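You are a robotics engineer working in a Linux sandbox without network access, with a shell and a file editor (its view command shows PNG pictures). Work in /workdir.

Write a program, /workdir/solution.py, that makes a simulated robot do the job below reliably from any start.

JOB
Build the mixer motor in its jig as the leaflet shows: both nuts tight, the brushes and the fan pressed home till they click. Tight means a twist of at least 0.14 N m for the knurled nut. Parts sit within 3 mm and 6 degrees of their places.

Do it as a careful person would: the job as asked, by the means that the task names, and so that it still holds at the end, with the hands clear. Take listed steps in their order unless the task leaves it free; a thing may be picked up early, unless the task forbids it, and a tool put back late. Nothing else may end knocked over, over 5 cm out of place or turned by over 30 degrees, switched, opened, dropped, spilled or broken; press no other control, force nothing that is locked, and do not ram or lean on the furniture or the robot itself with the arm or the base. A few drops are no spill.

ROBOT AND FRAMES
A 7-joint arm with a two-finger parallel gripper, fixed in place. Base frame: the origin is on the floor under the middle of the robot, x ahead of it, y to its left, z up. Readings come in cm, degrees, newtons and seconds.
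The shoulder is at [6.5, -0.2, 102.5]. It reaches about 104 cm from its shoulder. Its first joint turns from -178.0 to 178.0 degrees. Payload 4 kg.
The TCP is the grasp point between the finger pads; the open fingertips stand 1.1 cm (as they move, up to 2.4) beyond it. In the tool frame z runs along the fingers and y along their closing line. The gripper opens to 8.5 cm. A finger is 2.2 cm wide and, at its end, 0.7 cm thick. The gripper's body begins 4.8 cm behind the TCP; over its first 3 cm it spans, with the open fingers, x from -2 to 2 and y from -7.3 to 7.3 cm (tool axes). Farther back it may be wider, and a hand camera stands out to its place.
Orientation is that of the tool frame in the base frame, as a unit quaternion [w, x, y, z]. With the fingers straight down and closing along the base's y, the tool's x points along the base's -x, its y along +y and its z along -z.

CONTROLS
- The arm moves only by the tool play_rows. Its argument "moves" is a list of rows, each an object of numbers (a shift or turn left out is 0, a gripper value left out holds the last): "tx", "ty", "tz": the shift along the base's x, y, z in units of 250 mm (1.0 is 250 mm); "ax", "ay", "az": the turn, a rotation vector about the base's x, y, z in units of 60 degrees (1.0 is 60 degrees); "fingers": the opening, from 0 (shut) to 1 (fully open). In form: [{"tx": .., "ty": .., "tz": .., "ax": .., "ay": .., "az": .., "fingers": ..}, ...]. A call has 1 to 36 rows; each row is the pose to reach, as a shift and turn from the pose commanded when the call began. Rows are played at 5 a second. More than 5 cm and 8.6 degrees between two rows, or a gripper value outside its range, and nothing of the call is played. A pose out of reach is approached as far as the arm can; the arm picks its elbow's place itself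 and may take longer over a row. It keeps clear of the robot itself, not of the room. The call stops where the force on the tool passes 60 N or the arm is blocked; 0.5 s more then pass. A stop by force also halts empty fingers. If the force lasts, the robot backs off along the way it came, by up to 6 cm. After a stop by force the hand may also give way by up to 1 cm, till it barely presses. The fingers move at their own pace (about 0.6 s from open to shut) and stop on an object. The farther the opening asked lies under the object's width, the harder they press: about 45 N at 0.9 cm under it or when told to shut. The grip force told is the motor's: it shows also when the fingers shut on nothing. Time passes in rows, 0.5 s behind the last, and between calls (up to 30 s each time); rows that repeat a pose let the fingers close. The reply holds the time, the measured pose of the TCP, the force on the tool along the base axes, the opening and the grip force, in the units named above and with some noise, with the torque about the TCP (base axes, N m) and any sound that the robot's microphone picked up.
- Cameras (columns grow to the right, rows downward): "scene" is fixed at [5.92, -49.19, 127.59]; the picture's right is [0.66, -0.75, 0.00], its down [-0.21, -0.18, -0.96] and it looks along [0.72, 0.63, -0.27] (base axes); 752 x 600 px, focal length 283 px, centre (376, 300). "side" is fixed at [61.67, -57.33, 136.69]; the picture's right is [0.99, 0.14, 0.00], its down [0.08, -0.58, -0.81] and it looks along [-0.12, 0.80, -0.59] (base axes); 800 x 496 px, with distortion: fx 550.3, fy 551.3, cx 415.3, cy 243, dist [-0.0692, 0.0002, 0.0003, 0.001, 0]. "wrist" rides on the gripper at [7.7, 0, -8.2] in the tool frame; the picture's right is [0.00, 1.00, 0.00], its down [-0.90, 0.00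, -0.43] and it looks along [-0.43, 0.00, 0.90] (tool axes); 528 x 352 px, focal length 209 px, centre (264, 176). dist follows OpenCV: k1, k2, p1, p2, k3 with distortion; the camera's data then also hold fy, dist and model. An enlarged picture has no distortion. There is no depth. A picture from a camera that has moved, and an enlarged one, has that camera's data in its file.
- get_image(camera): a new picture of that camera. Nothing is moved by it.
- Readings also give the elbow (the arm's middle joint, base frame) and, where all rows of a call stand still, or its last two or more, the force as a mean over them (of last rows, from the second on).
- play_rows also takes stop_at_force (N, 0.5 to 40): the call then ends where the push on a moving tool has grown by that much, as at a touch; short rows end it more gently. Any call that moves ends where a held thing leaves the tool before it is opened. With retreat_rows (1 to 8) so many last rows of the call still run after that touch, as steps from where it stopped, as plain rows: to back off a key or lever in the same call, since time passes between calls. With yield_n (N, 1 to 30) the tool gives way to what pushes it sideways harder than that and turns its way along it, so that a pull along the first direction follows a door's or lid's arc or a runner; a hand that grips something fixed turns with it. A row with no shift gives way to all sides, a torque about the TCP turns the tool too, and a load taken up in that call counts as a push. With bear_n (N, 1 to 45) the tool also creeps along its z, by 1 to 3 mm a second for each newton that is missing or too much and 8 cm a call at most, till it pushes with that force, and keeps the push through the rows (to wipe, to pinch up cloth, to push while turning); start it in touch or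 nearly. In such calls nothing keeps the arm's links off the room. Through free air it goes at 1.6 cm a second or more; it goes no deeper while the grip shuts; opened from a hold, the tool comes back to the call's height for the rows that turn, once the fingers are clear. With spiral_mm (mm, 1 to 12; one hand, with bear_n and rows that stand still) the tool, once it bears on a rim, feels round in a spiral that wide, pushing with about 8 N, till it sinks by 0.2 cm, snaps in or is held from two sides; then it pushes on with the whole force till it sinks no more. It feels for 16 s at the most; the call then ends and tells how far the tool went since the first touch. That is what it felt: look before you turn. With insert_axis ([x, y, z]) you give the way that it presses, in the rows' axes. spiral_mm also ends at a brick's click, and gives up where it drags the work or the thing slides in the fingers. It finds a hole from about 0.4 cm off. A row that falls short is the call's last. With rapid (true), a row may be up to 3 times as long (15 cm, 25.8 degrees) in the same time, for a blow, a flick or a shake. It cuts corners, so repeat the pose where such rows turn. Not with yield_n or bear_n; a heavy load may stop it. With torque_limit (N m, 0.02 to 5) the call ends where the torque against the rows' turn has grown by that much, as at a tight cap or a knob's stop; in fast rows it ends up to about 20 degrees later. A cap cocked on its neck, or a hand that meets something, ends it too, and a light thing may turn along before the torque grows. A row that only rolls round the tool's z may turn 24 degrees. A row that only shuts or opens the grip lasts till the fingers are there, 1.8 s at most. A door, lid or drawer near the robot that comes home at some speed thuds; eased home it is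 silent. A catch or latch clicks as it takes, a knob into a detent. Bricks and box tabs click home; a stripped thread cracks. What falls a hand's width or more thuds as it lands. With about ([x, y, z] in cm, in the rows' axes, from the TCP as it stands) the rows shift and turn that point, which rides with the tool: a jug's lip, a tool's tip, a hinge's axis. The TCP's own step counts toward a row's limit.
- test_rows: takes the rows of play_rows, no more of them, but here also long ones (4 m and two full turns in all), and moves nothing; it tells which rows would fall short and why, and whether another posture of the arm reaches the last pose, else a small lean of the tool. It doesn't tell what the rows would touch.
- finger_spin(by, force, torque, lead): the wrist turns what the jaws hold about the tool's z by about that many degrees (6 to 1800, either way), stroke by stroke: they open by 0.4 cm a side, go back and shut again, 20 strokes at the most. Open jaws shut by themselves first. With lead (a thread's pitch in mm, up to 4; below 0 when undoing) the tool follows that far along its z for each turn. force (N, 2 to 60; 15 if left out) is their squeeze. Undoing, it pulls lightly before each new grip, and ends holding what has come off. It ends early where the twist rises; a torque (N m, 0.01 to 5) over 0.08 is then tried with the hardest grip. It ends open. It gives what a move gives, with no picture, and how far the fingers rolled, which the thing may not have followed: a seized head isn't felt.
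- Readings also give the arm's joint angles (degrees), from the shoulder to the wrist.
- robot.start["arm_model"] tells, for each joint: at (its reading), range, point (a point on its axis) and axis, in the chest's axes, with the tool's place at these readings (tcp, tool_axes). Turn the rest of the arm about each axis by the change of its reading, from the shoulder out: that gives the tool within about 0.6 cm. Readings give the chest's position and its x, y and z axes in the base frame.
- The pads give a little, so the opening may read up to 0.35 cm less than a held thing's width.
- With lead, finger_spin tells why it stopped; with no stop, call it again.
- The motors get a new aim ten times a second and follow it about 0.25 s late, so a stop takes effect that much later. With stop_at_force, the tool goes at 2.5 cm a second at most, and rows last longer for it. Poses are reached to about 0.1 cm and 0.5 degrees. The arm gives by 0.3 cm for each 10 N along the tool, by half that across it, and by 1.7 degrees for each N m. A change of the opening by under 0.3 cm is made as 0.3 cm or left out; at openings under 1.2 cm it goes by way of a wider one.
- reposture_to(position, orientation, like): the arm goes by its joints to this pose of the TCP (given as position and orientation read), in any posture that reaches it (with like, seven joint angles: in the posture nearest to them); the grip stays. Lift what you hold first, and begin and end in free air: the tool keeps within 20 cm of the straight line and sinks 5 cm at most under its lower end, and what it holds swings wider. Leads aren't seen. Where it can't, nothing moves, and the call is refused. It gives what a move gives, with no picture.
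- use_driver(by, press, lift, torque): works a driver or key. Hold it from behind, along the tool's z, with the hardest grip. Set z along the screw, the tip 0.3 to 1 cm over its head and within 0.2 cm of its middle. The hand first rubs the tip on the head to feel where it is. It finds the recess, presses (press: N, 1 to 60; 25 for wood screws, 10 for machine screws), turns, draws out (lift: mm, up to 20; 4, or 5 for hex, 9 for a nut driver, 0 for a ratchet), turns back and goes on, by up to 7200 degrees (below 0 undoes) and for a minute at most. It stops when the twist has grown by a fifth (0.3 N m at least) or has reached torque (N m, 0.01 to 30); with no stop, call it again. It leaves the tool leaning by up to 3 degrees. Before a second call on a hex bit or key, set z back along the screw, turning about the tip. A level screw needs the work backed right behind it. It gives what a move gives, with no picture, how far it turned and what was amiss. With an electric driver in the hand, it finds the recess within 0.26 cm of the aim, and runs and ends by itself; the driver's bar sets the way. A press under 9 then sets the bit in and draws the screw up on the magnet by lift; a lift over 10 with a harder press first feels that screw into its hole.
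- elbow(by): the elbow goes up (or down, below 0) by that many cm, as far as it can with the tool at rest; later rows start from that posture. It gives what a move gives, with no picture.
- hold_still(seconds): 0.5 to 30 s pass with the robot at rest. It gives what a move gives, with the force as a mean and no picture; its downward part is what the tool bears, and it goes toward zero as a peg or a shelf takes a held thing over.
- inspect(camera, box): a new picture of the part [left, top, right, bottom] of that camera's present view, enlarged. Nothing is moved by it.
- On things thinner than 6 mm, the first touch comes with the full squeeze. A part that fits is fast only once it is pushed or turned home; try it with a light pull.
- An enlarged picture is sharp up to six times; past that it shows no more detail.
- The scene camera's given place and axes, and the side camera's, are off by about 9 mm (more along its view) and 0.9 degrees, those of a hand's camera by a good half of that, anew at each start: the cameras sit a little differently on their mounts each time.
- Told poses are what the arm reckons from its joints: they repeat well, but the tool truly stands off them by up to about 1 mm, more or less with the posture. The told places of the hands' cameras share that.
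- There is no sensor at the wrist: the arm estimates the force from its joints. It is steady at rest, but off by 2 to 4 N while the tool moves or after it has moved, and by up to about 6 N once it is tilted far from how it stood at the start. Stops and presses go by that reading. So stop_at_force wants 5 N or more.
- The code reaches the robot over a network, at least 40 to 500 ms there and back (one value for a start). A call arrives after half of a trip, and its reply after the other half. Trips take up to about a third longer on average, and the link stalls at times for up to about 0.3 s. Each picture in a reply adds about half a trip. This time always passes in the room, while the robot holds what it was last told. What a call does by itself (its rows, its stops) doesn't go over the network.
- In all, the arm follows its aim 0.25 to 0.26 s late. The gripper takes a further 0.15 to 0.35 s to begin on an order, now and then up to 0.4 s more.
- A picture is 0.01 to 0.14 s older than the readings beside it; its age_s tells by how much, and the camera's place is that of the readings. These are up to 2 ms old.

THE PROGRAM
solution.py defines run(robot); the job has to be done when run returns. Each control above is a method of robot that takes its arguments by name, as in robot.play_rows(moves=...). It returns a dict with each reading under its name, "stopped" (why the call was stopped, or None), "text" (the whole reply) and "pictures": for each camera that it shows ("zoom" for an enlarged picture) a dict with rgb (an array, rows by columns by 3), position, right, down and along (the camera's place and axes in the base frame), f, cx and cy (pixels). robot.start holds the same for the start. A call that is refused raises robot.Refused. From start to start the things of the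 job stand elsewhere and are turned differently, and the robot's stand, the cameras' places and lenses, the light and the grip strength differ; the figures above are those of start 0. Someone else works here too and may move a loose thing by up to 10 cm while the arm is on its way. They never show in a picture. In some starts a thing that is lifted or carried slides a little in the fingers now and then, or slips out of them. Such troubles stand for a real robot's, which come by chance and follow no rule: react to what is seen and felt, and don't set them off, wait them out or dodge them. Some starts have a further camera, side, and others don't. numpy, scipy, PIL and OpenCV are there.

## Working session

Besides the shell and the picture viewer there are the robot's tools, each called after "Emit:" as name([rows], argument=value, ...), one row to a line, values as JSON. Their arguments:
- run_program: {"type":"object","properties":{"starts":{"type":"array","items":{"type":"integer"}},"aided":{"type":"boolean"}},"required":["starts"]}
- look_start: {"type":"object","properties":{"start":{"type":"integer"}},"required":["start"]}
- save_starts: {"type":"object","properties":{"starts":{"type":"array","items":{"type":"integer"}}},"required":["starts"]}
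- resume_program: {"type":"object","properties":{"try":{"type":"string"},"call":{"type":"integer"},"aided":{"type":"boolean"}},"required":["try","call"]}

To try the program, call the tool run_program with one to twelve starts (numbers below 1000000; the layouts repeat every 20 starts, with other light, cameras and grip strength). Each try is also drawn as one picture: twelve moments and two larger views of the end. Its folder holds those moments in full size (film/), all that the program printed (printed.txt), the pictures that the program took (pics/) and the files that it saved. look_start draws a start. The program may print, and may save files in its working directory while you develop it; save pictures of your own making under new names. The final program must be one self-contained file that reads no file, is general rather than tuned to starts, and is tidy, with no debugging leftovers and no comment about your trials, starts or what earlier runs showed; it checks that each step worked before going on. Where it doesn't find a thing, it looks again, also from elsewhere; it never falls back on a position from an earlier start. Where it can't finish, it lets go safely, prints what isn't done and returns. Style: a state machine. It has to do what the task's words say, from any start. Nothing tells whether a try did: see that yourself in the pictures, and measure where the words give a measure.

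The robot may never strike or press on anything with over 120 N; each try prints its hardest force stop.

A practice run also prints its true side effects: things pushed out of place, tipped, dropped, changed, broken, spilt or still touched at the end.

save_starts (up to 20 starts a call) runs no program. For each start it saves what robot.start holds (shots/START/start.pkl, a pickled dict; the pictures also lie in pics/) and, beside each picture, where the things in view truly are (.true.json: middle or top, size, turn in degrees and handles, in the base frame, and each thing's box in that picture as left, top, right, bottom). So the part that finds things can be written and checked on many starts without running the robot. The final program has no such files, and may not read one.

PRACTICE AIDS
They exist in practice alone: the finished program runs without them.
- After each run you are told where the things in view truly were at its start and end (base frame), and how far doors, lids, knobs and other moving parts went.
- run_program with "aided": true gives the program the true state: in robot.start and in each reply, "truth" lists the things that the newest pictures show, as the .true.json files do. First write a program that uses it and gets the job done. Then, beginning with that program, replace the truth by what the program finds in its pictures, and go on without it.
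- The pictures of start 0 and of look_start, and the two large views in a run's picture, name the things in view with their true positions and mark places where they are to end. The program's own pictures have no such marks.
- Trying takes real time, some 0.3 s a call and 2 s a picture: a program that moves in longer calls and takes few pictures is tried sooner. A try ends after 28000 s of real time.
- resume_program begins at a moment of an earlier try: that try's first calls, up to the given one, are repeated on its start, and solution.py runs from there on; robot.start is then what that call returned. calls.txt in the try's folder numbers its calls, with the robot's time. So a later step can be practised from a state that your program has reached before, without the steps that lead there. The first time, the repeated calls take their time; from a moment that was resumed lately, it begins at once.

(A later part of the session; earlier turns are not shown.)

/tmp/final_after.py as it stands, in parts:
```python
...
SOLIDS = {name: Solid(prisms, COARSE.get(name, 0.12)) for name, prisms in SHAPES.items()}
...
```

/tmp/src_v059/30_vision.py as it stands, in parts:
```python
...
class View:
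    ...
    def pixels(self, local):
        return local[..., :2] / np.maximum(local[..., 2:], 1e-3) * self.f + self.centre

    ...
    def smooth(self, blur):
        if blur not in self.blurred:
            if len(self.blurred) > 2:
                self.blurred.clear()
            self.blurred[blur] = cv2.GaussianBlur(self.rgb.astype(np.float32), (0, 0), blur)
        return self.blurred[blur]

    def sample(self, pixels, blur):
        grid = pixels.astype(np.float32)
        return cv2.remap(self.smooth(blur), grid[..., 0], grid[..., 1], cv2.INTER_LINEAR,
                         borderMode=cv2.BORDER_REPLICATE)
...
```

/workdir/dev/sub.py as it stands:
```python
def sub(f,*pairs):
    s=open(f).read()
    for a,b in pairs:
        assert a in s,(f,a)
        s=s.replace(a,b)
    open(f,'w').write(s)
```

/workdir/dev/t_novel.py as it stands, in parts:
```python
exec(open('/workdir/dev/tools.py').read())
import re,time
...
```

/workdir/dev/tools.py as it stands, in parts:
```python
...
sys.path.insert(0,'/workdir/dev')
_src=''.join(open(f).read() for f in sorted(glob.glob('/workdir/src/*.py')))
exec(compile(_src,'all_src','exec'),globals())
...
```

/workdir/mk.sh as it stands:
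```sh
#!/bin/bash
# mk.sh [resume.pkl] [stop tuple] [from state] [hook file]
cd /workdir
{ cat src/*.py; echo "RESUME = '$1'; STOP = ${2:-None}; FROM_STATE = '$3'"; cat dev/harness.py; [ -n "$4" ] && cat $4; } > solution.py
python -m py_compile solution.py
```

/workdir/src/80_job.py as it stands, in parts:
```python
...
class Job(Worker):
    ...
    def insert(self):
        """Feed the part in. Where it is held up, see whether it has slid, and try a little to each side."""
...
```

```bash
cd /workdir && cat > /tmp/e1.py <<'E'
import sys; sys.path.insert(0,'/workdir/dev')
from sub import sub
def S(f,*p): sub('/workdir/src/'+f,*p)
S('30_vision.py',
('''        if blur not in self.blurred:
            if len(self.blurred) > 2:
                self.blurred.clear()
            self.blurred[blur] = cv2.GaussianBlur(self.rgb.astype(np.float32), (0, 0), blur)
        return self.blurred[blur]

    def sample(self, pixels, blur):
        grid = pixels.astype(np.float32)
        return cv2.remap(self.smooth(blur),''','''        return cv2.GaussianBlur(self.rgb.astype(np.float32), (0, 0), blur)

    def sample(self, pixels, blur):
        if blur not in self.blurred:
            if len(self.blurred) > 2:
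                self.blurred.clear()
            self.blurred[blur] = self.smooth(blur)
        grid = pixels.astype(np.float32)
        return cv2.remap(self.blurred[blur],'''))
E
python /tmp/e1.py; cat >> /tmp/t6.py <<'E'
c=job.first_chart
print('fields',sum(f.nbytes for v in c.views for f in v.fields.values())>>20,'grids',sum(s.grid.nbytes for s in SOLIDS.values())>>20)
E
python /tmp/t6.py | cut -c1-300; grep -H "LOST" runs/04[0-9]*/log.txt runs/05[0-46]*/log.txt runs/060*/log.txt | cut -c1-140
```

```text
imports rss 90 shared 48 peak 90 cpu 0.5
solids rss 152 shared 49 peak 217 cpu 2.6
state rss 152 shared 49 peak 217 cpu 2.6
27 (352, 528, 3)
choose
census rss 239 shared 58 peak 239 cpu 26.4
[('jig', array([28.1, 49.4, 72.9])), ('leaflet', array([63. , 67.6, 85.1])), ('board', array([39.6, 31. , 73. ])), ('block', array([11.1, 75. , 73. ])), ('armature', array([31.7, 66. , 74. ])), ('field coil', array([15.5, 58.4, 75.4])), ('lower bracket', array([24.1, 75.4, 80.1])), ('upper bracket',
fields 18 grids 18
runs/044_start35/log.txt:[245] LOST width=1.08 asked=1.20 at=[32.1  39.34 79.11] text=stopped in row 2: the held thing left the tool; the co
runs/045_start30/log.txt:[319] LOST width=1.36 asked=1.38 at=[31.32 54.89 78.36] text=stopped in row 8: the held thing left the tool; the co
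runs/045_start30/log.txt:[542] LOST width=1.15 asked=1.20 at=[54.24 25.1  96.65] text=stopped in row 11: the held thing left the tool; the c
runs/045_start34/log.txt:[622] LOST width=0.91 asked=0.90 at=[16.15 50.19 92.99] text=stopped in row 7: the held thing left the tool; the co
runs/045_start35/log.txt:[88] LOST width=0.00 asked=0.00 at=[27.62 55.48 95.79] text=stopped in row 10: the held thing left the tool; the co
runs/045_start43/log.txt:[573] LOST width=0.43 asked=0.40 at=[58.51 36.31 78.75] text=stopped in row 6: the held thing left the tool; the co
runs/050_start38/log.txt:[126] LOST width=1.16 asked=1.20 at=[51.87 26.52 77.5 ] text=stopped in row 3: the held thing left the tool; the co
runs/052_start107/log.txt:[263] LOST width=4.52 asked=4.50 at=[32.99 61.19 89.63] text=stopped in row 5: the held thing left the tool; the c
runs/052_start114/log.txt:[267] LOST width=1.35 asked=1.38 at=[18.09 65.25 78.13] text=stopped in row 13: the held thing left the tool; the 
runs/054_start200/log.txt:[609] LOST width=0.32 asked=0.40 at=[60.82 11.5  87.99] text=stopped in row 20: the held thing left the tool; the 
runs/054_start205/log.txt:[255] LOST width=1.37 asked=1.38 at=[37.56 57.09 77.68] text=stopped in row 20: the held thing left the tool; the 
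runs/054_start205/log.txt:[500] LOST width=0.85 asked=0.90 at=[59.37 43.14 91.65] text=stopped in row 7: the held thing left the tool; the c
runs/054_start205/log.txt:[632] LOST width=0.95 asked=0.90 at=[47.94 32.17 98.33] text=stopped in row 22: the held thing left the tool; the 
runs/054_start209/log.txt:[127] LOST width=1.20 asked=1.20 at=[51.52 40.03 95.09] text=stopped in row 13: the held thing left the tool; the 
runs/054_start209/log.txt:[327] LOST width=1.36 asked=1.38 at=[39.75 80.47 79.58] text=stopped in row 6: the held thing left the tool; the c
runs/054_start209/log.txt:[608] LOST width=0.00 asked=0.00 at=[53.31 78.54 79.04] text=stopped in row 6: the held thing left the tool; the c
runs/060_start307/log.txt:[673] LOST width=0.48 asked=0.40 at=[60.77 18.76 93.9 ] text=stopped in row 11: the held thing left the tool; the 
runs/060_start314/log.txt:[219] LOST width=4.52 asked=4.50 at=[15.55 58.47 96.65] text=stopped in row 8: the held thing left the tool; the c
runs/060_start314/log.txt:[314] LOST width=4.00 asked=4.00 at=[19.7  60.41 79.52] text=stopped in row 6: the held thing left the tool; the c
runs/060_start314/log.txt:[382] LOST width=3.04 asked=4.00 at=[19.25 59.83 84.47] text=stopped in row 4: the held thing left the tool; the c
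runs/060_start314/log.txt:[720] LOST width=0.88 asked=0.90 at=[16.13 50.39 84.68] text=stopped in row 4: the held thing left the tool; the c
runs/060_start314/log.txt:[893] LOST width=0.40 asked=0.40 at=[52.35 37.99 87.78] text=stopped in row 6: the held thing left the tool; the c
```

```bash
cd /workdir && ./mk.sh && (nohup sh -c 'for i in $(seq 240); do echo $(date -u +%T) $(free -m | awk "/Mem/{print \$3, \$7}"); sleep 20; done' > /tmp/mem.log 2>&1 &) ; echo ok
```

```text
ok
```

Emit:
run_program(starts=[331,332,333,335,336,337,338,339,322,325])

```text
start 331: the program ran to its end; ended at 1465 s after 654 calls; force stops 0; side effects: none; picture: runs/061_start331/film.png
truly, at the start (base frame, cm): lower bracket middle [28.4, 53.2, 80.3], turned -149.0 degrees; sealed bearing middle [48.5, 30.3, 73.7], turned -41.0 degrees; mixer armature middle [47.1, 51.6, 73.8], turned 153.0 degrees; air baffle middle [4.5, 70.6, 72.8], turned -91.0 degrees; field coil middle [19.7, 47.1, 75.6], turned -41.0 degrees; upper bracket middle [38.5, 61.3, 73.7], turned 65.0 degrees; sealed bearing middle [53.1, 26.4, 73.7], turned -41.0 degrees; spacer sleeve middle [38.0, 28.1, 74.1], turned -22.0 degrees; spacer sleeve middle [47.1, 41.1, 74.1], turned -113.0 degrees; knurled nut middle [40.6, 51.6, 72.8], turned 11.0 degrees; carbon brush middle [54.9, 42.1, 72.7], turned -44.0 degrees; knurled nut middle [62.1, 45.7, 72.8], turned -96.0 degrees; carbon brush middle [64.7, 35.9, 72.7], turned -48.0 degrees; cooling fan middle [67.1, 17.9, 72.8], turned 120.0 degrees; drilled block middle [18.2, 67.7, 73.2], turned -45.0 degrees
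truly, at the end (base frame, cm): lower bracket middle [35.2, 42.3, 81.3], turned 134.0 degrees; sealed bearing middle [35.2, 42.3, 75.1], turned -47.0 degrees; mixer armature middle [35.2, 42.3, 82.7], turned -135.0 degrees; air baffle middle [35.2, 42.3, 77.5], turned -46.0 degrees; field coil middle [35.2, 42.3, 80.9], turned -46.0 degrees; upper bracket middle [35.2, 42.4, 86.9], turned 134.0 degrees; sealed bearing middle [35.2, 42.4, 88.9], turned 5.0 degrees; spacer sleeve middle [32.5, 45.1, 85.5], turned 42.0 degrees; spacer sleeve middle [37.9, 39.6, 85.5], turned -55.0 degrees; knurled nut middle [37.9, 39.5, 89.0], turned 35.0 degrees; carbon brush middle [37.5, 44.7, 86.0], turned 134.0 degrees; knurled nut middle [32.5, 45.1, 89.0], turned -54.0 degrees; carbon brush middle [32.8, 40.1, 86.0], turned -46.0 degrees; cooling fan middle [35.2, 42.4, 90.9], turned -165.0 degrees; parts board middle [50.8, 23.7, 73.0], turned -41.0 degrees
done 14 None the brush has slid in the fingers

start 332: the program ran to its end; ended at 1923 s after 922 calls; force stops 0; side effects: none; picture: runs/061_start332/film.png
truly, at the start (base frame, cm): lower bracket middle [29.6, 51.6, 80.3], turned -104.0 degrees; sealed bearing middle [50.9, 26.3, 73.7], turned -47.0 degrees; mixer armature middle [33.4, 66.4, 73.8], turned -167.0 degrees; air baffle middle [13.8, 71.1, 72.8], turned 60.0 degrees; field coil middle [45.8, 51.0, 75.6], turned -45.0 degrees; upper bracket middle [36.1, 30.1, 73.7], turned 79.0 degrees; sealed bearing middle [55.0, 21.9, 73.7], turned -47.0 degrees; spacer sleeve middle [49.0, 29.2, 74.9], turned 160.0 degrees; spacer sleeve middle [62.5, 5.7, 74.1], turned -127.0 degrees; knurled nut middle [58.1, 31.1, 72.8], turned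 -94.0 degrees; carbon brush middle [64.6, 26.2, 72.7], turned -33.0 degrees; knurled nut middle [66.4, 31.9, 72.8], turned -115.0 degrees; carbon brush middle [67.8, 23.9, 72.7], turned -29.0 degrees; cooling fan middle [71.8, 15.4, 72.8], turned 159.0 degrees; parts board middle [52.5, 19.5, 73.0], turned -47.0 degrees
truly, at the end (base frame, cm): lower bracket middle [38.7, 38.8, 81.3], turned -46.0 degrees; mixer armature middle [38.8, 38.8, 82.6], turned -134.0 degrees; air baffle middle [38.7, 38.8, 77.5], turned -46.0 degrees; field coil middle [38.8, 38.7, 80.9], turned -46.0 degrees; upper bracket middle [38.8, 38.7, 86.9], turned -46.0 degrees; sealed bearing middle [38.8, 38.8, 88.9], turned 30.0 degrees; spacer sleeve middle [36.0, 41.5, 85.5], turned -127.0 degrees; spacer sleeve middle [41.5, 36.0, 85.5], turned 28.0 degrees; knurled nut middle [36.0, 41.5, 89.0], turned -45.0 degrees; carbon brush middle [36.5, 36.5, 86.0], turned -46.0 degrees; knurled nut middle [41.5, 36.0, 89.0], turned 179.0 degrees; carbon brush middle [41.2, 41.0, 86.0], turned 135.0 degrees; cooling fan middle [38.8, 38.8, 90.9], turned -135.0 degrees; parts board middle [52.8, 19.9, 73.0], turned -48.0 degrees
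done 14 None the brush is not where it was seen

start 333: the program ran to its end; ended at 1546 s after 644 calls; force stops 0; side effects: none; picture: runs/061_start333/film.png
truly, at the start (base frame, cm): lower bracket middle [57.7, 47.0, 80.3], turned -27.0 degrees; sealed bearing middle [43.3, 26.1, 73.7], turned -86.0 degrees; mixer armature middle [36.2, 73.3, 73.8], turned -64.0 degrees; air baffle middle [34.1, 46.1, 72.8], turned -52.0 degrees; field coil middle [43.5, 58.8, 75.6], turned 17.0 degrees; upper bracket middle [55.6, 22.4, 73.7], turned -89.0 degrees; sealed bearing middle [43.7, 20.1, 73.7], turned -86.0 degrees; spacer sleeve middle [58.8, 39.5, 74.1], turned 68.0 degrees; spacer sleeve middle [45.9, 5.5, 74.1], turned 19.0 degrees; knurled nut middle [71.4, 6.9, 72.8], turned -94.0 degrees; carbon brush middle [50.3, 14.9, 72.7], turned -107.0 degrees; knurled nut middle [34.7, 18.1, 73.6], turned 147.0 degrees; carbon brush middle [62.7, 15.3, 72.7], turned -110.0 degrees; cooling fan middle [66.3, 14.7, 73.1], turned 145.0 degrees; parts board middle [40.2, 19.8, 73.0], turned -86.0 degrees
truly, at the end (base frame, cm): lower bracket middle [44.8, 40.0, 81.3], turned -91.0 degrees; mixer armature middle [44.8, 40.0, 82.6], turned 91.0 degrees; air baffle middle [44.8, 40.0, 77.5], turned -91.0 degrees; field coil middle [44.8, 40.0, 80.9], turned 89.0 degrees; upper bracket middle [44.8, 40.0, 86.9], turned -91.0 degrees; spacer sleeve middle [44.8, 43.9, 85.5], turned 90.0 degrees; spacer sleeve middle [44.7, 36.1, 85.5], turned 71.0 degrees; knurled nut middle [44.8, 36.1, 89.0], turned -67.0 degrees; carbon brush middle [41.5, 40.1, 86.0], turned -91.0 degrees; knurled nut middle [44.9, 43.9, 89.0], turned 153.0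 degrees; carbon brush middle [48.1, 40.0, 86.0], turned 89.0 degrees; cooling fan middle [44.8, 40.0, 90.9], turned -150.0 degrees; parts board middle [40.2, 19.8, 73.0], turned -86.0 degrees
done 14 None None

start 335: the program ran to its end; ended at 3727 s after 1919 calls; force stops 0; side effects: none; picture: runs/061_start335/film.png
truly, at the start (base frame, cm): lower bracket middle [28.2, 64.2, 80.3], turned -118.0 degrees; sealed bearing middle [43.0, 28.2, 73.7], turned -45.0 degrees; mixer armature middle [5.2, 72.8, 73.8], turned 133.0 degrees; air baffle middle [-0.1, 64.2, 72.9], turned 61.0 degrees; field coil middle [19.4, 45.4, 75.6], turned -110.0 degrees; upper bracket middle [38.8, 53.1, 73.7], turned -45.0 degrees; sealed bearing middle [47.2, 23.9, 73.7], turned -45.0 degrees; spacer sleeve middle [61.2, 21.2, 74.1], turned 41.0 degrees; spacer sleeve middle [26.6, 32.4, 74.1], turned 62.0 degrees; knurled nut middle [76.7, 32.7, 72.8], turned -166.0 degrees; carbon brush middle [62.0, 32.8, 72.7], turned -32.0 degrees; knurled nut middle [32.5, 22.0, 72.8], turned -153.0 degrees; carbon brush middle [59.6, 24.7, 72.7], turned -50.0 degrees; cooling fan middle [48.9, 8.0, 72.8], turned -54.0 degrees; parts board middle [44.8, 21.4, 73.0], turned -45.0 degrees; drilled block middle [14.7, 64.2, 73.2], turned -45.0 degrees
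truly, at the end (base frame, cm): lower bracket middle [31.7, 38.8, 81.3], turned -46.0 degrees; sealed bearing middle [31.7, 38.8, 75.1], turned -7.0 degrees; mixer armature middle [31.7, 38.8, 82.6], turned -171.0 degrees; air baffle middle [31.7, 38.8, 77.5], turned 135.0 degrees; field coil middle [31.7, 38.7, 80.9], turned -46.0 degrees; upper bracket middle [31.7, 38.7, 86.9], turned -46.0 degrees; sealed bearing middle [31.7, 38.8, 88.8], turned 0.0 degrees; spacer sleeve middle [34.4, 35.9, 85.5], turned 110.0 degrees; spacer sleeve middle [28.9, 41.5, 85.5], turned 64.0 degrees; knurled nut middle [34.4, 36.0, 89.0], turned -103.0 degrees; carbon brush middle [29.3, 36.4, 86.0], turned -46.0 degrees; knurled nut middle [28.9, 41.6, 89.0], turned -112.0 degrees; carbon brush middle [34.0, 41.0, 86.0], turned 134.0 degrees; cooling fan middle [31.7, 38.8, 90.9], turned 45.0 degrees; parts board middle [44.7, 21.4, 73.0], turned -45.0 degrees
done 14 None the fan has slid in the fingers

start 336: the program ran to its end; ended at 1681 s after 723 calls; force stops 0; side effects: none; picture: runs/061_start336/film.png
truly, at the start (base frame, cm): lower bracket middle [35.2, 62.4, 80.3], turned 80.0 degrees; sealed bearing middle [50.0, 35.2, 73.7], turned -45.0 degrees; mixer armature middle [16.8, 64.1, 73.8], turned 35.0 degrees; air baffle middle [5.9, 67.6, 72.8], turned -164.0 degrees; field coil middle [21.3, 47.5, 75.6], turned 163.0 degrees; upper bracket middle [33.4, 41.1, 73.7], turned -159.0 degrees; sealed bearing middle [54.3, 31.0, 73.7], turned -45.0 degrees; spacer sleeve middle [61.5, 39.2, 74.1], turned -75.0 degrees; spacer sleeve middle [42.7, 23.6, 74.1], turned 177.0 degrees; knurled nut middle [39.7, 28.7, 72.8], turned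 -124.0 degrees; carbon brush middle [54.2, 39.9, 72.7], turned -48.0 degrees; knurled nut middle [47.4, 22.4, 72.8], turned 19.0 degrees; carbon brush middle [73.4, 33.0, 72.7], turned -43.0 degrees; cooling fan middle [49.4, 47.3, 72.8], turned 179.0 degrees; parts board middle [51.8, 28.5, 73.0], turned -45.0 degrees
truly, at the end (base frame, cm): lower bracket middle [38.7, 45.8, 81.3], turned 134.0 degrees; sealed bearing middle [38.7, 45.8, 75.1], turned -35.0 degrees; mixer armature middle [38.7, 45.9, 82.6], turned 136.0 degrees; air baffle middle [38.8, 45.9, 77.5], turned -45.0 degrees; field coil middle [38.7, 45.9, 80.9], turned -45.0 degrees; upper bracket middle [38.8, 45.8, 86.9], turned -46.0 degrees; sealed bearing middle [38.7, 45.8, 88.9], turned -32.0 degrees; spacer sleeve middle [41.5, 43.1, 85.5], turned -4.0 degrees; spacer sleeve middle [36.0, 48.6, 85.5], turned -113.0 degrees; knurled nut middle [36.0, 48.6, 89.0], turned -84.0 degrees; carbon brush middle [36.4, 43.6, 86.0], turned -46.0 degrees; knurled nut middle [41.4, 43.1, 89.0], turned 54.0 degrees; carbon brush middle [41.1, 48.1, 86.0], turned 134.0 degrees; cooling fan middle [38.7, 45.9, 90.9], turned -134.0 degrees; parts board middle [51.8, 28.5, 73.0], turned -45.0 degrees
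done 14 None the brush has slid in the fingers

start 337: the program ran to its end; ended at 1282 s after 1000 calls; force stops 0; side effects: none; picture: runs/061_start337/film.png
truly, at the start (base frame, cm): lower bracket middle [24.8, 54.8, 80.3], turned 172.0 degrees; sealed bearing middle [50.1, 36.0, 73.7], turned -50.0 degrees; mixer armature middle [32.0, 81.8, 73.8], turned 67.0 degrees; air baffle middle [43.1, 67.3, 72.8], turned -167.0 degrees; field coil middle [8.2, 74.9, 75.6], turned 20.0 degrees; upper bracket middle [48.1, 49.5, 73.7], turned 58.0 degrees; sealed bearing middle [53.9, 31.4, 73.7], turned -50.0 degrees; spacer sleeve middle [38.1, 36.3, 74.1], turned 49.0 degrees; spacer sleeve middle [71.3, 54.9, 74.1], turned 3.0 degrees; knurled nut middle [57.6, 21.7, 73.6], turned -21.0 degrees; carbon brush middle [56.1, 45.3, 72.7], turned -33.0 degrees; knurled nut middle [70.5, 22.4, 72.8], turned -51.0 degrees; carbon brush middle [61.9, 43.4, 72.7], turned -43.0 degrees; cooling fan middle [72.3, 29.1, 72.8], turned 135.0 degrees; parts board middle [51.2, 29.1, 73.0], turned -50.0 degrees
truly, at the end (base frame, cm): lower bracket middle [38.8, 45.8, 81.3], turned 135.0 degrees; sealed bearing middle [38.8, 45.8, 75.1], turned -30.0 degrees; mixer armature middle [38.8, 45.8, 82.7], turned 100.0 degrees; air baffle middle [38.8, 45.7, 77.5], turned 135.0 degrees; field coil middle [38.8, 45.7, 80.9], turned -45.0 degrees; upper bracket middle [25.0, 52.1, 74.0], turned 20.0 degrees; sealed bearing middle [53.9, 31.4, 73.7], turned -50.0 degrees; spacer sleeve middle [36.1, 48.5, 85.5], turned 135.0 degrees; spacer sleeve middle [41.5, 43.0, 85.5], turned 78.0 degrees; knurled nut middle [57.6, 21.7, 73.6], turned -21.0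 degrees; carbon brush middle [56.1, 45.3, 72.7], turned -33.0 degrees; knurled nut middle [70.5, 22.4, 72.8], turned -51.0 degrees; carbon brush middle [61.9, 43.4, 72.7], turned -43.0 degrees; cooling fan middle [72.3, 29.1, 72.8], turned 135.0 degrees; drilled block middle [21.8, 71.3, 73.2], turned -45.0 degrees; parts board middle [51.2, 29.1, 73.0], turned -50.0 degrees
done 7 None the arm fell short

start 338: the program ran to its end; ended at 16186 s after 6876 calls; force stops 0; side effects: none; picture: runs/061_start338/film.png
truly, at the start (base frame, cm): lower bracket middle [26.4, 52.3, 80.3], turned -127.0 degrees; sealed bearing middle [52.3, 27.0, 73.7], turned -45.0 degrees; mixer armature middle [31.0, 34.7, 73.8], turned -163.0 degrees; air baffle middle [7.2, 69.2, 72.8], turned -2.0 degrees; field coil middle [46.3, 58.2, 75.6], turned 59.0 degrees; upper bracket middle [58.0, 37.7, 73.7], turned 89.0 degrees; sealed bearing middle [56.6, 22.8, 73.7], turned -45.0 degrees; spacer sleeve middle [39.7, 27.4, 74.1], turned -38.0 degrees; spacer sleeve middle [73.7, 37.3, 74.1], turned -127.0 degrees; knurled nut middle [62.5, 6.2, 72.8], turned -163.0 degrees; carbon brush middle [68.2, 31.3, 72.7], turned -35.0 degrees; knurled nut middle [41.1, 50.2, 72.8], turned 21.0 degrees; carbon brush middle [68.8, 19.0, 72.7], turned -38.0 degrees; cooling fan middle [47.3, 22.3, 74.0], turned -125.0 degrees; parts board middle [54.1, 20.3, 73.0], turned -45.0 degrees
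truly, at the end (base frame, cm): lower bracket middle [38.8, 38.8, 81.3], turned 134.0 degrees; sealed bearing middle [38.8, 38.8, 75.1], turned -46.0 degrees; mixer armature middle [38.8, 38.8, 82.6], turned -123.0 degrees; air baffle middle [38.8, 38.7, 77.5], turned -46.0 degrees; field coil middle [38.8, 38.7, 80.9], turned 135.0 degrees; upper bracket middle [38.8, 38.8, 86.9], turned 134.0 degrees; sealed bearing middle [38.7, 38.8, 88.9], turned -10.0 degrees; spacer sleeve middle [41.4, 36.0, 85.5], turned -92.0 degrees; spacer sleeve middle [36.0, 41.6, 85.5], turned -172.0 degrees; knurled nut middle [36.0, 41.5, 89.0], turned -88.0 degrees; carbon brush middle [41.1, 41.1, 86.0], turned 134.0 degrees; knurled nut middle [41.5, 36.0, 89.0], turned 48.0 degrees; carbon brush middle [36.4, 36.5, 86.0], turned -46.0 degrees; cooling fan middle [38.8, 38.8, 90.9], turned -135.0 degrees; parts board middle [54.1, 20.3, 73.0], turned -45.0 degrees
done 14 None the part slipped out of the fingers

start 339: the program ran to its end; ended at 1812 s after 775 calls; force stops 0; side effects: none; picture: runs/061_start339/film.png
truly, at the start (base frame, cm): lower bracket middle [39.5, 62.3, 80.3], turned -150.0 degrees; sealed bearing middle [53.6, 31.7, 73.7], turned -45.0 degrees; mixer armature middle [53.4, 49.4, 73.8], turned 49.0 degrees; air baffle middle [12.2, 65.0, 72.8], turned -114.0 degrees; field coil middle [27.2, 53.4, 75.6], turned -158.0 degrees; upper bracket middle [69.2, 11.4, 73.7], turned 151.0 degrees; sealed bearing middle [57.8, 27.5, 73.7], turned -45.0 degrees; spacer sleeve middle [45.7, 22.1, 74.1], turned 10.0 degrees; spacer sleeve middle [33.4, 41.8, 74.1], turned 73.0 degrees; knurled nut middle [74.7, 38.7, 72.8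], turned 70.0 degrees; carbon brush middle [67.1, 39.9, 72.7], turned -79.0 degrees; knurled nut middle [60.0, 35.3, 72.8], turned -54.0 degrees; carbon brush middle [73.4, 31.4, 72.7], turned -59.0 degrees; cooling fan middle [75.1, 28.5, 72.8], turned 70.0 degrees; parts board middle [55.4, 25.0, 73.0], turned -45.0 degrees
truly, at the end (base frame, cm): lower bracket middle [42.3, 42.3, 81.3], turned 134.0 degrees; sealed bearing middle [42.3, 42.3, 75.1], turned -50.0 degrees; mixer armature middle [42.3, 42.4, 82.7], turned -149.0 degrees; air baffle middle [42.3, 42.3, 77.5], turned 134.0 degrees; field coil middle [42.3, 42.3, 80.9], turned -46.0 degrees; upper bracket middle [42.3, 42.3, 86.9], turned -46.0 degrees; sealed bearing middle [42.3, 42.4, 88.9], turned -28.0 degrees; spacer sleeve middle [39.6, 45.1, 85.5], turned 85.0 degrees; spacer sleeve middle [45.0, 39.5, 85.5], turned 76.0 degrees; knurled nut middle [39.5, 45.1, 89.0], turned 113.0 degrees; carbon brush middle [44.7, 44.6, 86.0], turned 134.0 degrees; knurled nut middle [45.0, 39.5, 89.0], turned -5.0 degrees; carbon brush middle [40.0, 40.1, 86.0], turned -46.0 degrees; cooling fan middle [42.3, 42.4, 90.9], turned 75.0 degrees; parts board middle [55.4, 25.0, 73.0], turned -45.0 degrees
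done 14 None the air baffle is not where it was seen

start 322: the program ran to its end; ended at 1822 s after 798 calls; force stops 0; side effects: none; picture: runs/061_start322/film.png
truly, at the start (base frame, cm): lower bracket middle [8.2, 80.3, 80.3], turned -126.0 degrees; sealed bearing middle [44.1, 33.1, 73.7], turned -34.0 degrees; mixer armature middle [30.6, 62.4, 73.8], turned -123.0 degrees; air baffle middle [2.5, 67.0, 72.8], turned -34.0 degrees; field coil middle [19.9, 60.4, 75.6], turned 147.0 degrees; upper bracket middle [48.3, 54.6, 73.7], turned -106.0 degrees; sealed bearing middle [49.1, 29.8, 73.7], turned -34.0 degrees; spacer sleeve middle [47.8, 26.2, 74.9], turned 175.0 degrees; spacer sleeve middle [26.1, 40.5, 72.6], turned -44.0 degrees; knurled nut middle [39.6, 50.5, 72.8], turned -28.0 degrees; carbon brush middle [51.3, 40.3, 72.7], turned -22.0 degrees; knurled nut middle [21.4, 44.7, 72.8], turned 73.0 degrees; carbon brush middle [58.5, 34.2, 72.7], turned -47.0 degrees; cooling fan middle [66.4, 33.2, 72.8], turned 58.0 degrees; drilled block middle [14.7, 71.3, 73.2], turned -45.0 degrees
truly, at the end (base frame, cm): lower bracket middle [31.7, 45.8, 81.3], turned 134.0 degrees; mixer armature middle [31.7, 45.8, 82.6], turned 136.0 degrees; air baffle middle [31.7, 45.8, 77.5], turned -45.0 degrees; field coil middle [31.7, 45.8, 80.9], turned 134.0 degrees; upper bracket middle [31.7, 45.9, 86.9], turned -46.0 degrees; sealed bearing middle [31.7, 45.9, 88.9], turned -23.0 degrees; spacer sleeve middle [29.0, 48.6, 85.5], turned -127.0 degrees; spacer sleeve middle [34.4, 43.1, 85.5], turned -108.0 degrees; knurled nut middle [34.4, 43.0, 89.0], turned -18.0 degrees; carbon brush middle [34.1, 48.2, 86.0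], turned 134.0 degrees; knurled nut middle [28.9, 48.6, 89.0], turned 84.0 degrees; carbon brush middle [29.4, 43.6, 86.0], turned -45.0 degrees; cooling fan middle [31.7, 45.9, 90.9], turned 105.0 degrees; parts board middle [47.1, 26.9, 73.0], turned -34.0 degrees
done 14 None the brush finds no way in

start 325: the program ran to its end; ended at 1523 s after 691 calls; force stops 0; side effects: none; picture: runs/061_start325/film.png
truly, at the start (base frame, cm): lower bracket middle [41.3, 60.5, 80.3], turned 128.0 degrees; sealed bearing middle [50.1, 28.8, 73.7], turned -54.0 degrees; mixer armature middle [25.3, 64.6, 73.8], turned -149.0 degrees; air baffle middle [30.4, 52.3, 72.8], turned 67.0 degrees; field coil middle [22.7, 40.9, 75.6], turned 92.0 degrees; upper bracket middle [58.4, 34.6, 73.7], turned -72.0 degrees; sealed bearing middle [53.6, 23.9, 73.7], turned -54.0 degrees; spacer sleeve middle [69.1, 35.4, 74.1], turned -17.0 degrees; spacer sleeve middle [59.4, 6.3, 74.1], turned 33.0 degrees; knurled nut middle [59.9, 11.5, 72.8], turned -49.0 degrees; carbon brush middle [69.3, 30.8, 72.7], turned -53.0 degrees; knurled nut middle [60.5, 44.1, 72.8], turned 42.0 degrees; carbon brush middle [70.2, 20.6, 72.7], turned -33.0 degrees; cooling fan middle [43.1, 47.6, 72.8], turned -117.0 degrees; parts board middle [50.8, 21.9, 73.0], turned -54.0 degrees
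truly, at the end (base frame, cm): lower bracket middle [38.7, 38.7, 81.3], turned 134.0 degrees; sealed bearing middle [38.8, 38.8, 75.2], turned -43.0 degrees; mixer armature middle [38.8, 38.8, 82.6], turned -66.0 degrees; air baffle middle [38.8, 38.7, 77.5], turned 134.0 degrees; field coil middle [38.8, 38.7, 80.9], turned 134.0 degrees; upper bracket middle [38.8, 38.7, 86.9], turned -46.0 degrees; sealed bearing middle [38.8, 38.7, 88.9], turned -36.0 degrees; spacer sleeve middle [36.0, 41.5, 85.5], turned 72.0 degrees; spacer sleeve middle [41.5, 35.9, 85.5], turned 130.0 degrees; knurled nut middle [41.5, 36.0, 89.0], turned 20.0 degrees; carbon brush middle [36.4, 36.4, 86.0], turned -46.0 degrees; knurled nut middle [36.0, 41.5, 89.0], turned 116.0 degrees; carbon brush middle [41.1, 41.0, 86.0], turned 135.0 degrees; cooling fan middle [38.8, 38.7, 90.9], turned -45.0 degrees; parts board middle [50.8, 21.9, 73.0], turned -54.0 degrees
done 14 None the armature is not where it was seen
```

```bash
cd /workdir; sort -k2 -n /tmp/mem.log | tail -1; for s in 331 332 335 336 337 339 322 325; do echo == $s; grep -h "TROUBLE\|LOST" runs/061_start$s/log.txt | cut -c1-110; done; echo == 338;  grep -h "TROUBLE\|LOST" runs/061_start338/log.txt | cut -c1-110 | head -40; grep -h "==" runs/061_start338/log.txt | awk '{print $3,$4,($5 ~ /^t=/ ? "" : $5)}' | sort | uniq -c | sort -rn | head
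```

```text
22:42:22 2734 1250
== 331
[514] TROUBLE in aim: the brush has slid in the fingers 
[575] TROUBLE in aim: the brush has slid in the fingers 
== 332
[197] TROUBLE in aim: the air baffle has slid in the fingers 
[355] LOST width=0.16 asked=0.20 at=[45.85 32.58 98.88] text=stopped in row 25: the held thing left the tool; 
[355] TROUBLE in bring: the part slipped out of the fingers 
[422] TROUBLE in pick: the fingers met something at the sleeve 
[524] LOST width=1.16 asked=1.20 at=[44.76 34.37 96.62] text=stopped in row 17: the held thing left the tool; 
[524] TROUBLE in bring: the part slipped out of the fingers 
[715] TROUBLE in pick: the brush is no longer there 
[720] TROUBLE in choose: the brush is not where it was seen 
== 335
[93] TROUBLE in bring: the lower bracket has slid too far in the fingers 
[100] TROUBLE in set_down: the lower bracket had to be put back 
[213] LOST width=2.61 asked=2.57 at=[ 4.51 72.05 78.81] text=stopped in row 6: the held thing left the tool; t
[213] TROUBLE in pick: the part slipped out of the fingers 
[399] TROUBLE in aim: the armature has slid in the fingers 
[555] TROUBLE in aim: the bearing has slid in the fingers 
[743] LOST width=0.39 asked=0.40 at=[50.19 34.26 88.  ] text=stopped in row 19: the held thing left the tool; 
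[743] TROUBLE in bring: the part slipped out of the fingers 
[953] TROUBLE in plug: the brush finds no way in 
[986] TROUBLE in aim: the brush has slid in the fingers 
[991] TROUBLE in aim: the brush has slid in the fingers 
[1110] TROUBLE in plug: the brush finds no way in 
[1137] TROUBLE in aim: the brush has slid in the fingers 
[1259] TROUBLE in plug: the brush finds no way in 
[1404] TROUBLE in plug: the brush finds no way in 
[1434] TROUBLE in aim: the brush has slid in the fingers 
[1554] TROUBLE in plug: the brush finds no way in 
[1706] TROUBLE in plug: the brush finds no way in 
[1733] LOST width=0.31 asked=0.40 at=[41.52 41.54 88.13] text=stopped in row 25: the held thing left the tool;
[1733] TROUBLE in bring: the part slipped out of the fingers 
[1889] TROUBLE in aim: the fan has slid in the fingers 
[1893] TROUBLE in aim: the fan has slid in the fingers 
== 336
[346] TROUBLE in aim: the sleeve has slid in the fingers 
[566] TROUBLE in choose: the brush is not where it was seen 
[641] TROUBLE in aim: the brush has slid in the fingers 
== 337
[289] TROUBLE in aim: the armature has slid in the fingers 
[416] TROUBLE in aim: the sleeve has slid in the fingers 
[442] TROUBLE in choose: the upper bracket is not where it was seen 
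[514] LOST width=5.44 asked=5.40 at=[45.3  49.86 97.47] text=stopped in row 18: the held thing left the tool; 
[514] TROUBLE in bring: the part slipped out of the fingers 
[618] TROUBLE in set_down: the arm fell short 
[621] TROUBLE in set_down: the arm fell short 
[625] TROUBLE in set_down: the arm fell short 
[629] TROUBLE in set_down: the arm fell short 
[632] TROUBLE in set_down: the arm fell short 
[635] TROUBLE in set_down: the arm fell short 
[639] TROUBLE in set_down: the arm fell short 
[642] TROUBLE in set_down: the arm fell short 
[645] TROUBLE in set_down: the arm fell short 
[648] TROUBLE in set_down: the arm fell short 
[651] TROUBLE in set_down: the arm fell short 
[654] TROUBLE in set_down: the arm fell short 
[657] TROUBLE in set_down: the arm fell short 
[660] TROUBLE in set_down: the arm fell short 
== 339
[198] TROUBLE in pick: the fingers missed the air baffle 
[203] TROUBLE in choose: the air baffle is not where it was seen 
== 322
[573] TROUBLE in aim: the brush has slid in the fingers 
[691] TROUBLE in plug: the brush finds no way in 
== 325
[251] TROUBLE in choose: the armature is not where it was seen 
== 338
[375] LOST width=5.45 asked=5.40 at=[58.1  37.61 86.46] text=stopped in row 5: the held thing left the tool; t
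[375] TROUBLE in bring: the part slipped out of the fingers 
[470] LOST width=5.45 asked=5.40 at=[59.37 38.78 93.29] text=stopped in row 8: the held thing left the tool; t
[470] TROUBLE in bring: the part slipped out of the fingers 
[618] TROUBLE in pick: the upper bracket is no longer there 
[626] TROUBLE in choose: the upper bracket is not where it was seen 
[5331] TROUBLE in set_down: the upper bracket had to be put back 
[5923] LOST width=1.19 asked=1.20 at=[27.61 52.96 80.38] text=stopped in row 4: the held thing left the tool; 
[5923] TROUBLE in set_down: the part slipped out of the fingers 
[6248] LOST width=1.16 asked=1.20 at=[31.25 52.83 81.82] text=stopped in row 4: the held thing left the tool; 
[6248] TROUBLE in set_down: the part slipped out of the fingers 
[6401] LOST width=1.25 asked=1.20 at=[28.59 52.95 82.  ] text=stopped in row 26: the held thing left the tool;
[6401] TROUBLE in set_down: the part slipped out of the fingers 
[6703] LOST width=0.43 asked=0.40 at=[65.6  17.13 93.98] text=stopped in row 12: the held thing left the tool;
[6703] TROUBLE in bring: the part slipped out of the fingers 
     79 plan upper bracket
     79 choose upper bracket
     78 pick upper bracket
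     74 take_stock upper bracket
     74 survey upper bracket
     74 set_down upper bracket
      5 slipped upper bracket
      3 plan brush 
      3 pick brush 
      3 choose fan 
```

```bash
cd /workdir && ./lg 061 338 370 860 "==\|hand fit\|pre-grasp" 190; echo ...; ./lg 061 338 5250 5500 "==\|hand fit\|pre-grasp" 190
```

```text
[371] closed width=6.41 want=6.40 force=[1.3 -1. 2.7] err=[-0.01 -0.03 0.03]
[372] in hand upper bracket share 0.56 at [58.07 37.7 73.71] moved [-0.03 0.01 0.01] rot [-0.16 0.27 0.2] by=0.04 slid=[0. 0.02 0.01] turn=[0.27 -0.08 -0.2]
[374] in hand upper bracket share 0.51 at [58.07 37.66 77.6] moved [-0.03 -0.03 3.91] rot [-0.39 0.25 0.] by=0.05 slid=[-0.02 -0.01 0.02] turn=[0.19 -0.3 0.01]
[374] placing cost=0.11 drop=0 polar=[49.68 50.7 88.02 0.13 -0.58 85.4]
[375] STOP play_rows stopped in row 5: the held thing left the tool; the commanded pose is now the measured one
[375] LOST width=5.45 asked=5.40 at=[58.1 37.61 86.46] text=stopped in row 5: the held thing left the tool; the commanded pose is now the measured one heard=[]
[375] TROUBLE in bring: the part slipped out of the fingers 
[433] stock uppe99.0 missing []
[439] located upper bracket share 0.50 at [60.77 36.31 73.9] moved [0.18 0.06 0.] rot [0. -0. 0.23] flat=False
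[439] grasp kind=upper bracket staging=True pitch=30 hold=[-0.22 0. 2.53] polar=[33.61 65.95 74.67 -0.85 2.77 16.98]
[446] closed width=6.41 want=6.40 force=[0.7 -0.4 1.2] err=[-0.04 0.08 -0.04]
[447] in hand upper bracket share 0.50 at [60.72 36.36 73.91] moved [-0.06 0.05 0.03] rot [0.02 -0.04 0.07] by=0.03 slid=[0.02 0.01 -0.] turn=[0.02 0.09 -0.04]
[449] in hand upper bracket share 0.51 at [60.75 36.34 77.89] moved [0.01 -0.03 4.] rot [0.58 -0.34 0.11] by=0.08 slid=[-0.01 0. 0.02] turn=[0.1 0.73 -0.11]
[449] set down back=False at=[59.23 38.7 74.51] polar=[36.03 65.82 74.51 -3.11 -28.53 -6.3]
[451] in hand upper bracket share 0.59 at [59.3 38.71 76.8] moved [-1.45 2.36 -1.08] rot [19.91 -23.48 -20.59] by=0.14 slid=[-0.03 -0. -0.04] turn=[0.05 -1.39 0.17]
[455] in hand upper bracket share 0.60 at [59.33 38.73 73.71] moved [0. -0. -3.12] rot [0.13 0.01 0.] by=0.04 slid=[-0. 0. 0.02] turn=[0.09 0.21 0.05]
[462] located upper bracket share 0.42 at [59.36 38.74 73.73] moved [0.02 -0.03 -0.02] rot [0.56 -1.35 -0.59] flat=True
[462] grasp kind=upper bracket staging=False pitch=0 hold=[0. 0. 2.84] polar=[35.98 65.95 74.81 0. -0. -6.76]
[466] closed width=6.41 want=6.40 force=[1.8 0.6 1.7] err=[-0.01 0.01 0.08]
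[467] in hand upper bracket share 0.58 at [59.4 38.73 73.7] moved [0.02 -0.01 0.] rot [-0. 0.03 0.03] by=0.04 slid=[0.02 0.01 0.02] turn=[0.11 -0.02 -0.09]
[469] in hand upper bracket share 0.52 at [59.42 38.76 77.72] moved [0.03 0.01 4.04] rot [-0.18 0.25 -0.02] by=0.07 slid=[-0.03 0.01 0.04] turn=[0.02 -0.28 -0.02]
[469] placing cost=0.10 drop=0 polar=[49.7 50.7 88.1 0.63 -0.28 84.95]
[470] STOP play_rows stopped in row 8: the held thing left the tool; the commanded pose is now the measured one
[470] HEARD ['heard: thud']
[470] LOST width=5.45 asked=5.40 at=[59.37 38.78 93.29] text=stopped in row 8: the held thing left the tool; the commanded pose is now the measured one heard=['thud']
[470] TROUBLE in bring: the part slipped out of the fingers 
[526] stock uppe99.0 missing []
[532] located upper bracket share 0.45 at [60.78 38.23 73.73] moved [-0.01 -0.02 0.] rot [0. 0. -1.04] flat=False
[532] grasp kind=upper bracket staging=True pitch=-120 hold=[0. 4.1 1.23] polar=[32.46 63.81 74.25 41.96 -42.89 44.37]
[536] located bearing share 0.60 at [56.58 22.66 73.73] moved [-0. 0.01 -0.] rot [-0. -0. -4.67] flat=True
[536] grasp kind=upper bracket staging=True pitch=-120 hold=[0. 4.1 1.23] polar=[32.46 63.81 74.25 41.96 -42.89 44.37]
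[541] closed width=2.20 want=2.20 force=[2.2 -0.1 -0.1] err=[-0.06 -0.01 0.02]
[542] in hand upper bracket share 0.50 at [60.72 38.31 73.75] moved [0.01 0.03 0.02] rot [0.07 -0.03 -0.57] by=0.10 slid=[0.02 0.02 0.04] turn=[-0.38 0.1 0.23]
[544] in hand upper bracket share 0.48 at [60.73 38.27 77.74] moved [0.02 -0.06 4.] rot [-0.06 -0.04 -0.28] by=0.03 slid=[-0. -0.01 0.01] turn=[-0.15 0. 0.05]
[544] set down back=False at=[60.43 37.05 79.29] polar=[34.25 65.84 79.29 50.69 -4.44 -95.09]
[547] in hand upper bracket share 0.50 at [59.34 38.81 78.63] moved [-1.37 0.49 0.92] rot [-18.5 131.15 -83.82] by=0.03 slid=[-0. 0.01 0.01] turn=[0.06 -0.2 -0.03]
[551] in hand upper bracket share 0.51 at [59.33 38.81 75.62] moved [-0.04 -0.03 -2.97] rot [-0.09 -0.02 0.1] by=0.01 slid=[-0. 0.01 0.] turn=[0.06 -0.01 -0.02]
[610] stock uppe99.0 missing []
[616] located upper bracket share 0.47 at [55.82 43.92 73.73] moved [0.04 0.07 -0.2] rot [-0. 0. -2.14] flat=False
[616] grasp kind=upper bracket staging=True pitch=-120 hold=[-0. -4.1 1.23] polar=[37.93 65.54 74.25 58.96 -11.13 79.3]
[618] TROUBLE in pick: the upper bracket is no longer there 
[626] located upper bracket share 0.19 at [53.96 43.03 75.86] moved [-1.86 -0.89 2.12] rot [18.67 120.12 70.25] flat=False
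[626] TROUBLE in choose: the upper bracket is not where it was seen 
[686] stock uppe99.0 missing []
[692] located upper bracket share 0.54 at [55.95 50.84 73.73] moved [-0.04 -0.01 0.] rot [-0. -0. -0.33] flat=False
[692] grasp kind=upper bracket staging=True pitch=-130 hold=[-0. -3.89 0.99] polar=[42.47 70.27 74.5 48.63 -11.61 76.57]
[697] closed width=2.20 want=2.20 force=[2.1 -1.7 -0.3] err=[0.03 0.05 0.02]
[698] in hand upper bracket share 0.57 at [55.92 50.91 73.72] moved [0.02 0.03 -0.02] rot [-0.09 0.08 1.06] by=0.13 slid=[0.03 0.06 0.03] turn=[0.84 -0.09 -0.6]
[700] in hand upper bracket share 0.51 at [55.91 50.81 77.71] moved [-0. -0.12 3.99] rot [-0.13 -0.07 0.05] by=0.02 slid=[0.01 0. 0.] turn=[0.01 -0.13 -0.02]
[700] set down back=False at=[27.47 52.95 78.97] polar=[67.93 57.14 78.97 -55.98 -23.93 113.1]
[703] in hand upper bracket share 0.45 at [29.58 53. 78.65] moved [-26.34 2.13 0.96] rot [-56.81 -99.64 40.84] by=0.04 slid=[0. 0. -0.] turn=[0.1 -0.3 0.08]
[707] in hand upper bracket share 0.46 at [29.63 52.98 75.59] moved [0.03 -0.02 -3.02] rot [0.05 -0.36 -0.29] by=0.01 slid=[-0. 0. 0.] turn=[0.06 0.02 -0.01]
[770] stock uppe99.0 missing []
[777] located upper bracket share 0.46 at [35.36 53.11 73.73] moved [-0.03 0.06 -0.2] rot [-0. -0. 0.89] flat=False
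[777] grasp kind=upper bracket staging=True pitch=-130 hold=[0. 3.89 0.98] polar=[64.29 58.72 74.5 -43.77 -24.19 -61.07]
[782] closed width=2.20 want=2.20 force=[1.7 -0.7 0.8] err=[0. 0. 0.01]
[783] in hand upper bracket share 0.49 at [35.41 53.17 73.78] moved [-0.02 0.01 0.03] rot [-0.33 -0.15 0.33] by=0.07 slid=[0.02 0.01 0.02] turn=[0.02 0.18 -0.39]
[785] in hand upper bracket share 0.46 at [35.41 53.19 77.81] moved [-0.05 0.02 4.04] rot [-0.21 0.39 0.03] by=0.04 slid=[0.03 -0.01 -0.02] turn=[-0.15 -0.26 -0.12]
[785] set down back=False at=[27.5 52.98 78.98] polar=[67.91 57.18 78.98 -56.77 -22.82 111.78]
[788] in hand upper bracket share 0.44 at [29.62 52.98 78.54] moved [-5.82 -0.21 0.74] rot [-146.59 -4.64 100.16] by=0.05 slid=[0.02 -0.03 -0.] turn=[-0.24 -0.45 0.]
[792] in hand upper bracket share 0.44 at [29.56 52.98 75.58] moved [-0.08 -0.01 -2.99] rot [-0.08 0.05 0.17] by=0.01 slid=[0. -0.01 0.] turn=[-0.08 0.01 -0.11]
[851] stock uppe99.0 missing []
[858] located upper bracket share 0.49 at [35.31 52.86 73.73] moved [0.12 0.01 -0.2] rot [-0. -0. 1.04] flat=False
[858] grasp kind=upper bracket staging=True pitch=-130 hold=[0. 3.89 0.99] polar=[64.35 58.71 74.5 -45.38 -20.99 -65.17]
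...
[5308] stock uppe99.0 missing []
[5315] located upper bracket share 0.50 at [35.25 52.62 73.73] moved [0.06 -0.03 0.] rot [0. -0.01 -1.86] flat=False
[5315] grasp kind=upper bracket staging=True pitch=-130 hold=[0. 3.89 0.99] polar=[64.26 58.39 74.5 -44.86 -22.09 -63.79]
[5322] closed width=2.20 want=2.20 force=[1.5 -1.5 1.2] err=[-0.09 0.04 0.06]
[5323] in hand upper bracket share 0.49 at [35.32 52.65 73.75] moved [0. -0. 0.] rot [-0.02 -0.23 -0.54] by=0.12 slid=[0.03 0.03 0.02] turn=[-0.34 0.29 0.33]
[5325] in hand upper bracket share 0.49 at [35.12 52.65 76.03] moved [-0.23 0.01 2.25] rot [0.03 0.59 1.1] by=1.72 slid=[-1.41 0.07 0.9] turn=[0.92 -0.37 -0.6]
[5326] in hand upper bracket share 0.46 at [35.13 52.64 76.09] moved [-0.23 -0. 2.32] rot [0.14 0.86 1.15] by=0.02 slid=[0.02 0.01 -0.01] turn=[0.08 -0.26 0.05]
[5326] SLID kind=upper bracket by=1.73 unsure=True
[5326] set down back=True at=[31.33 52.66 74.56] polar=[64.32 58.44 74.56 -45.36 -22.59 -63.81]
[5329] in hand upper bracket share 0.53 at [35.15 52.72 73.81] moved [-0.01 0.1 -2.24] rot [0.18 -0.51 -0.06] by=0.02 slid=[-0.01 -0.01 0.] turn=[0.01 0.18 0.06]
[5329] SLID kind=upper bracket by=0.00 unsure=True
[5331] TROUBLE in set_down: the upper bracket had to be put back 
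[5338] located upper bracket share 0.51 at [35.1 52.74 73.73] moved [-0.08 0.02 -0.08] rot [-0.46 0.04 -0.29] flat=False
[5338] grasp kind=upper bracket staging=True pitch=-130 hold=[0. 3.89 0.99] polar=[64.42 58.41 74.5 -44.77 -22.26 -63.56]
[5343] closed width=2.20 want=2.20 force=[1.1 -1.4 1.] err=[-0.02 0.01 -0.05]
[5344] in hand upper bracket share 0.50 at [35.19 52.71 73.77] moved [0.01 -0.04 0.02] rot [0.04 -0.06 0.51] by=0.07 slid=[0.01 0.06 0.01] turn=[0.48 0.14 -0.37]
[5346] in hand upper bracket share 0.48 at [35.2 52.72 77.73] moved [-0. -0.02 3.97] rot [-0.04 0.16 -0.13] by=0.01 slid=[0.01 0. -0.01] turn=[-0.04 -0.07 -0.01]
[5346] set down back=False at=[27.53 52.95 79.01] polar=[67.87 57.17 79.01 -56.3 -23.42 112.47]
[5349] in hand upper bracket share 0.46 at [29.61 52.97 78.59] moved [-5.6 0.31 0.88] rot [148.56 1.68 -101.43] by=0.04 slid=[0.03 0. -0.01] turn=[0.17 -0.5 0.09]
[5353] in hand upper bracket share 0.47 at [29.65 52.96 75.69] moved [0.03 -0. -2.89] rot [0.17 -0.38 -0.07] by=0.01 slid=[0.01 0. -0.] turn=[0.05 -0. 0.03]
[5412] stock uppe99.0 missing []
[5419] located upper bracket share 0.47 at [35.48 53.11 73.73] moved [0.1 0.06 -0.2] rot [0. -0. 1.62] flat=False
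[5419] grasp kind=upper bracket staging=True pitch=-130 hold=[0. 3.89 0.99] polar=[64.28 58.98 74.5 -45.14 -21.51 -64.53]
[5423] closed width=2.20 want=2.20 force=[2.3 -3.6 1.4] err=[-0.02 -0.04 -0.02]
[5424] in hand upper bracket share 0.51 at [35.56 53.12 73.79] moved [0. -0.01 0.04] rot [-0.19 -0.07 1.02] by=0.13 slid=[0.02 0.04 0.02] turn=[0.68 0.08 -0.82]
[5426] in hand upper bracket share 0.49 at [35.53 53.15 77.84] moved [-0.05 0.02 4.08] rot [-0.08 0.22 -0.09] by=0.03 slid=[0.01 -0.01 -0.01] turn=[-0.14 -0.12 -0.05]
[5426] set down back=False at=[27.51 52.98 79.01] polar=[67.91 57.19 79.01 -56.18 -23.42 112.44]
[5429] in hand upper bracket share 0.44 at [29.63 53.01 78.57] moved [-5.94 -0.11 0.73] rot [148.47 2.14 -101.3] by=0.06 slid=[0.02 -0.04 -0.] turn=[-0.27 -0.54 -0.01]
[5433] in hand upper bracket share 0.44 at [29.59 52.99 75.56] moved [0. 0.02 -2.97] rot [-0.23 -0.46 -0.33] by=0.02 slid=[0. -0.01 0.] turn=[-0.16 0.05 -0.08]
[5490] stock uppe99.0 missing []
[5497] located upper bracket share 0.52 at [35.25 52.97 73.73] moved [0.06 0.12 -0.4] rot [-0. -0.01 -1.71] flat=False
[5497] grasp kind=upper bracket staging=True pitch=-130 hold=[0. 3.89 0.98] polar=[64.41 58.7 74.5 -44.86 -22.09 -63.78]
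```

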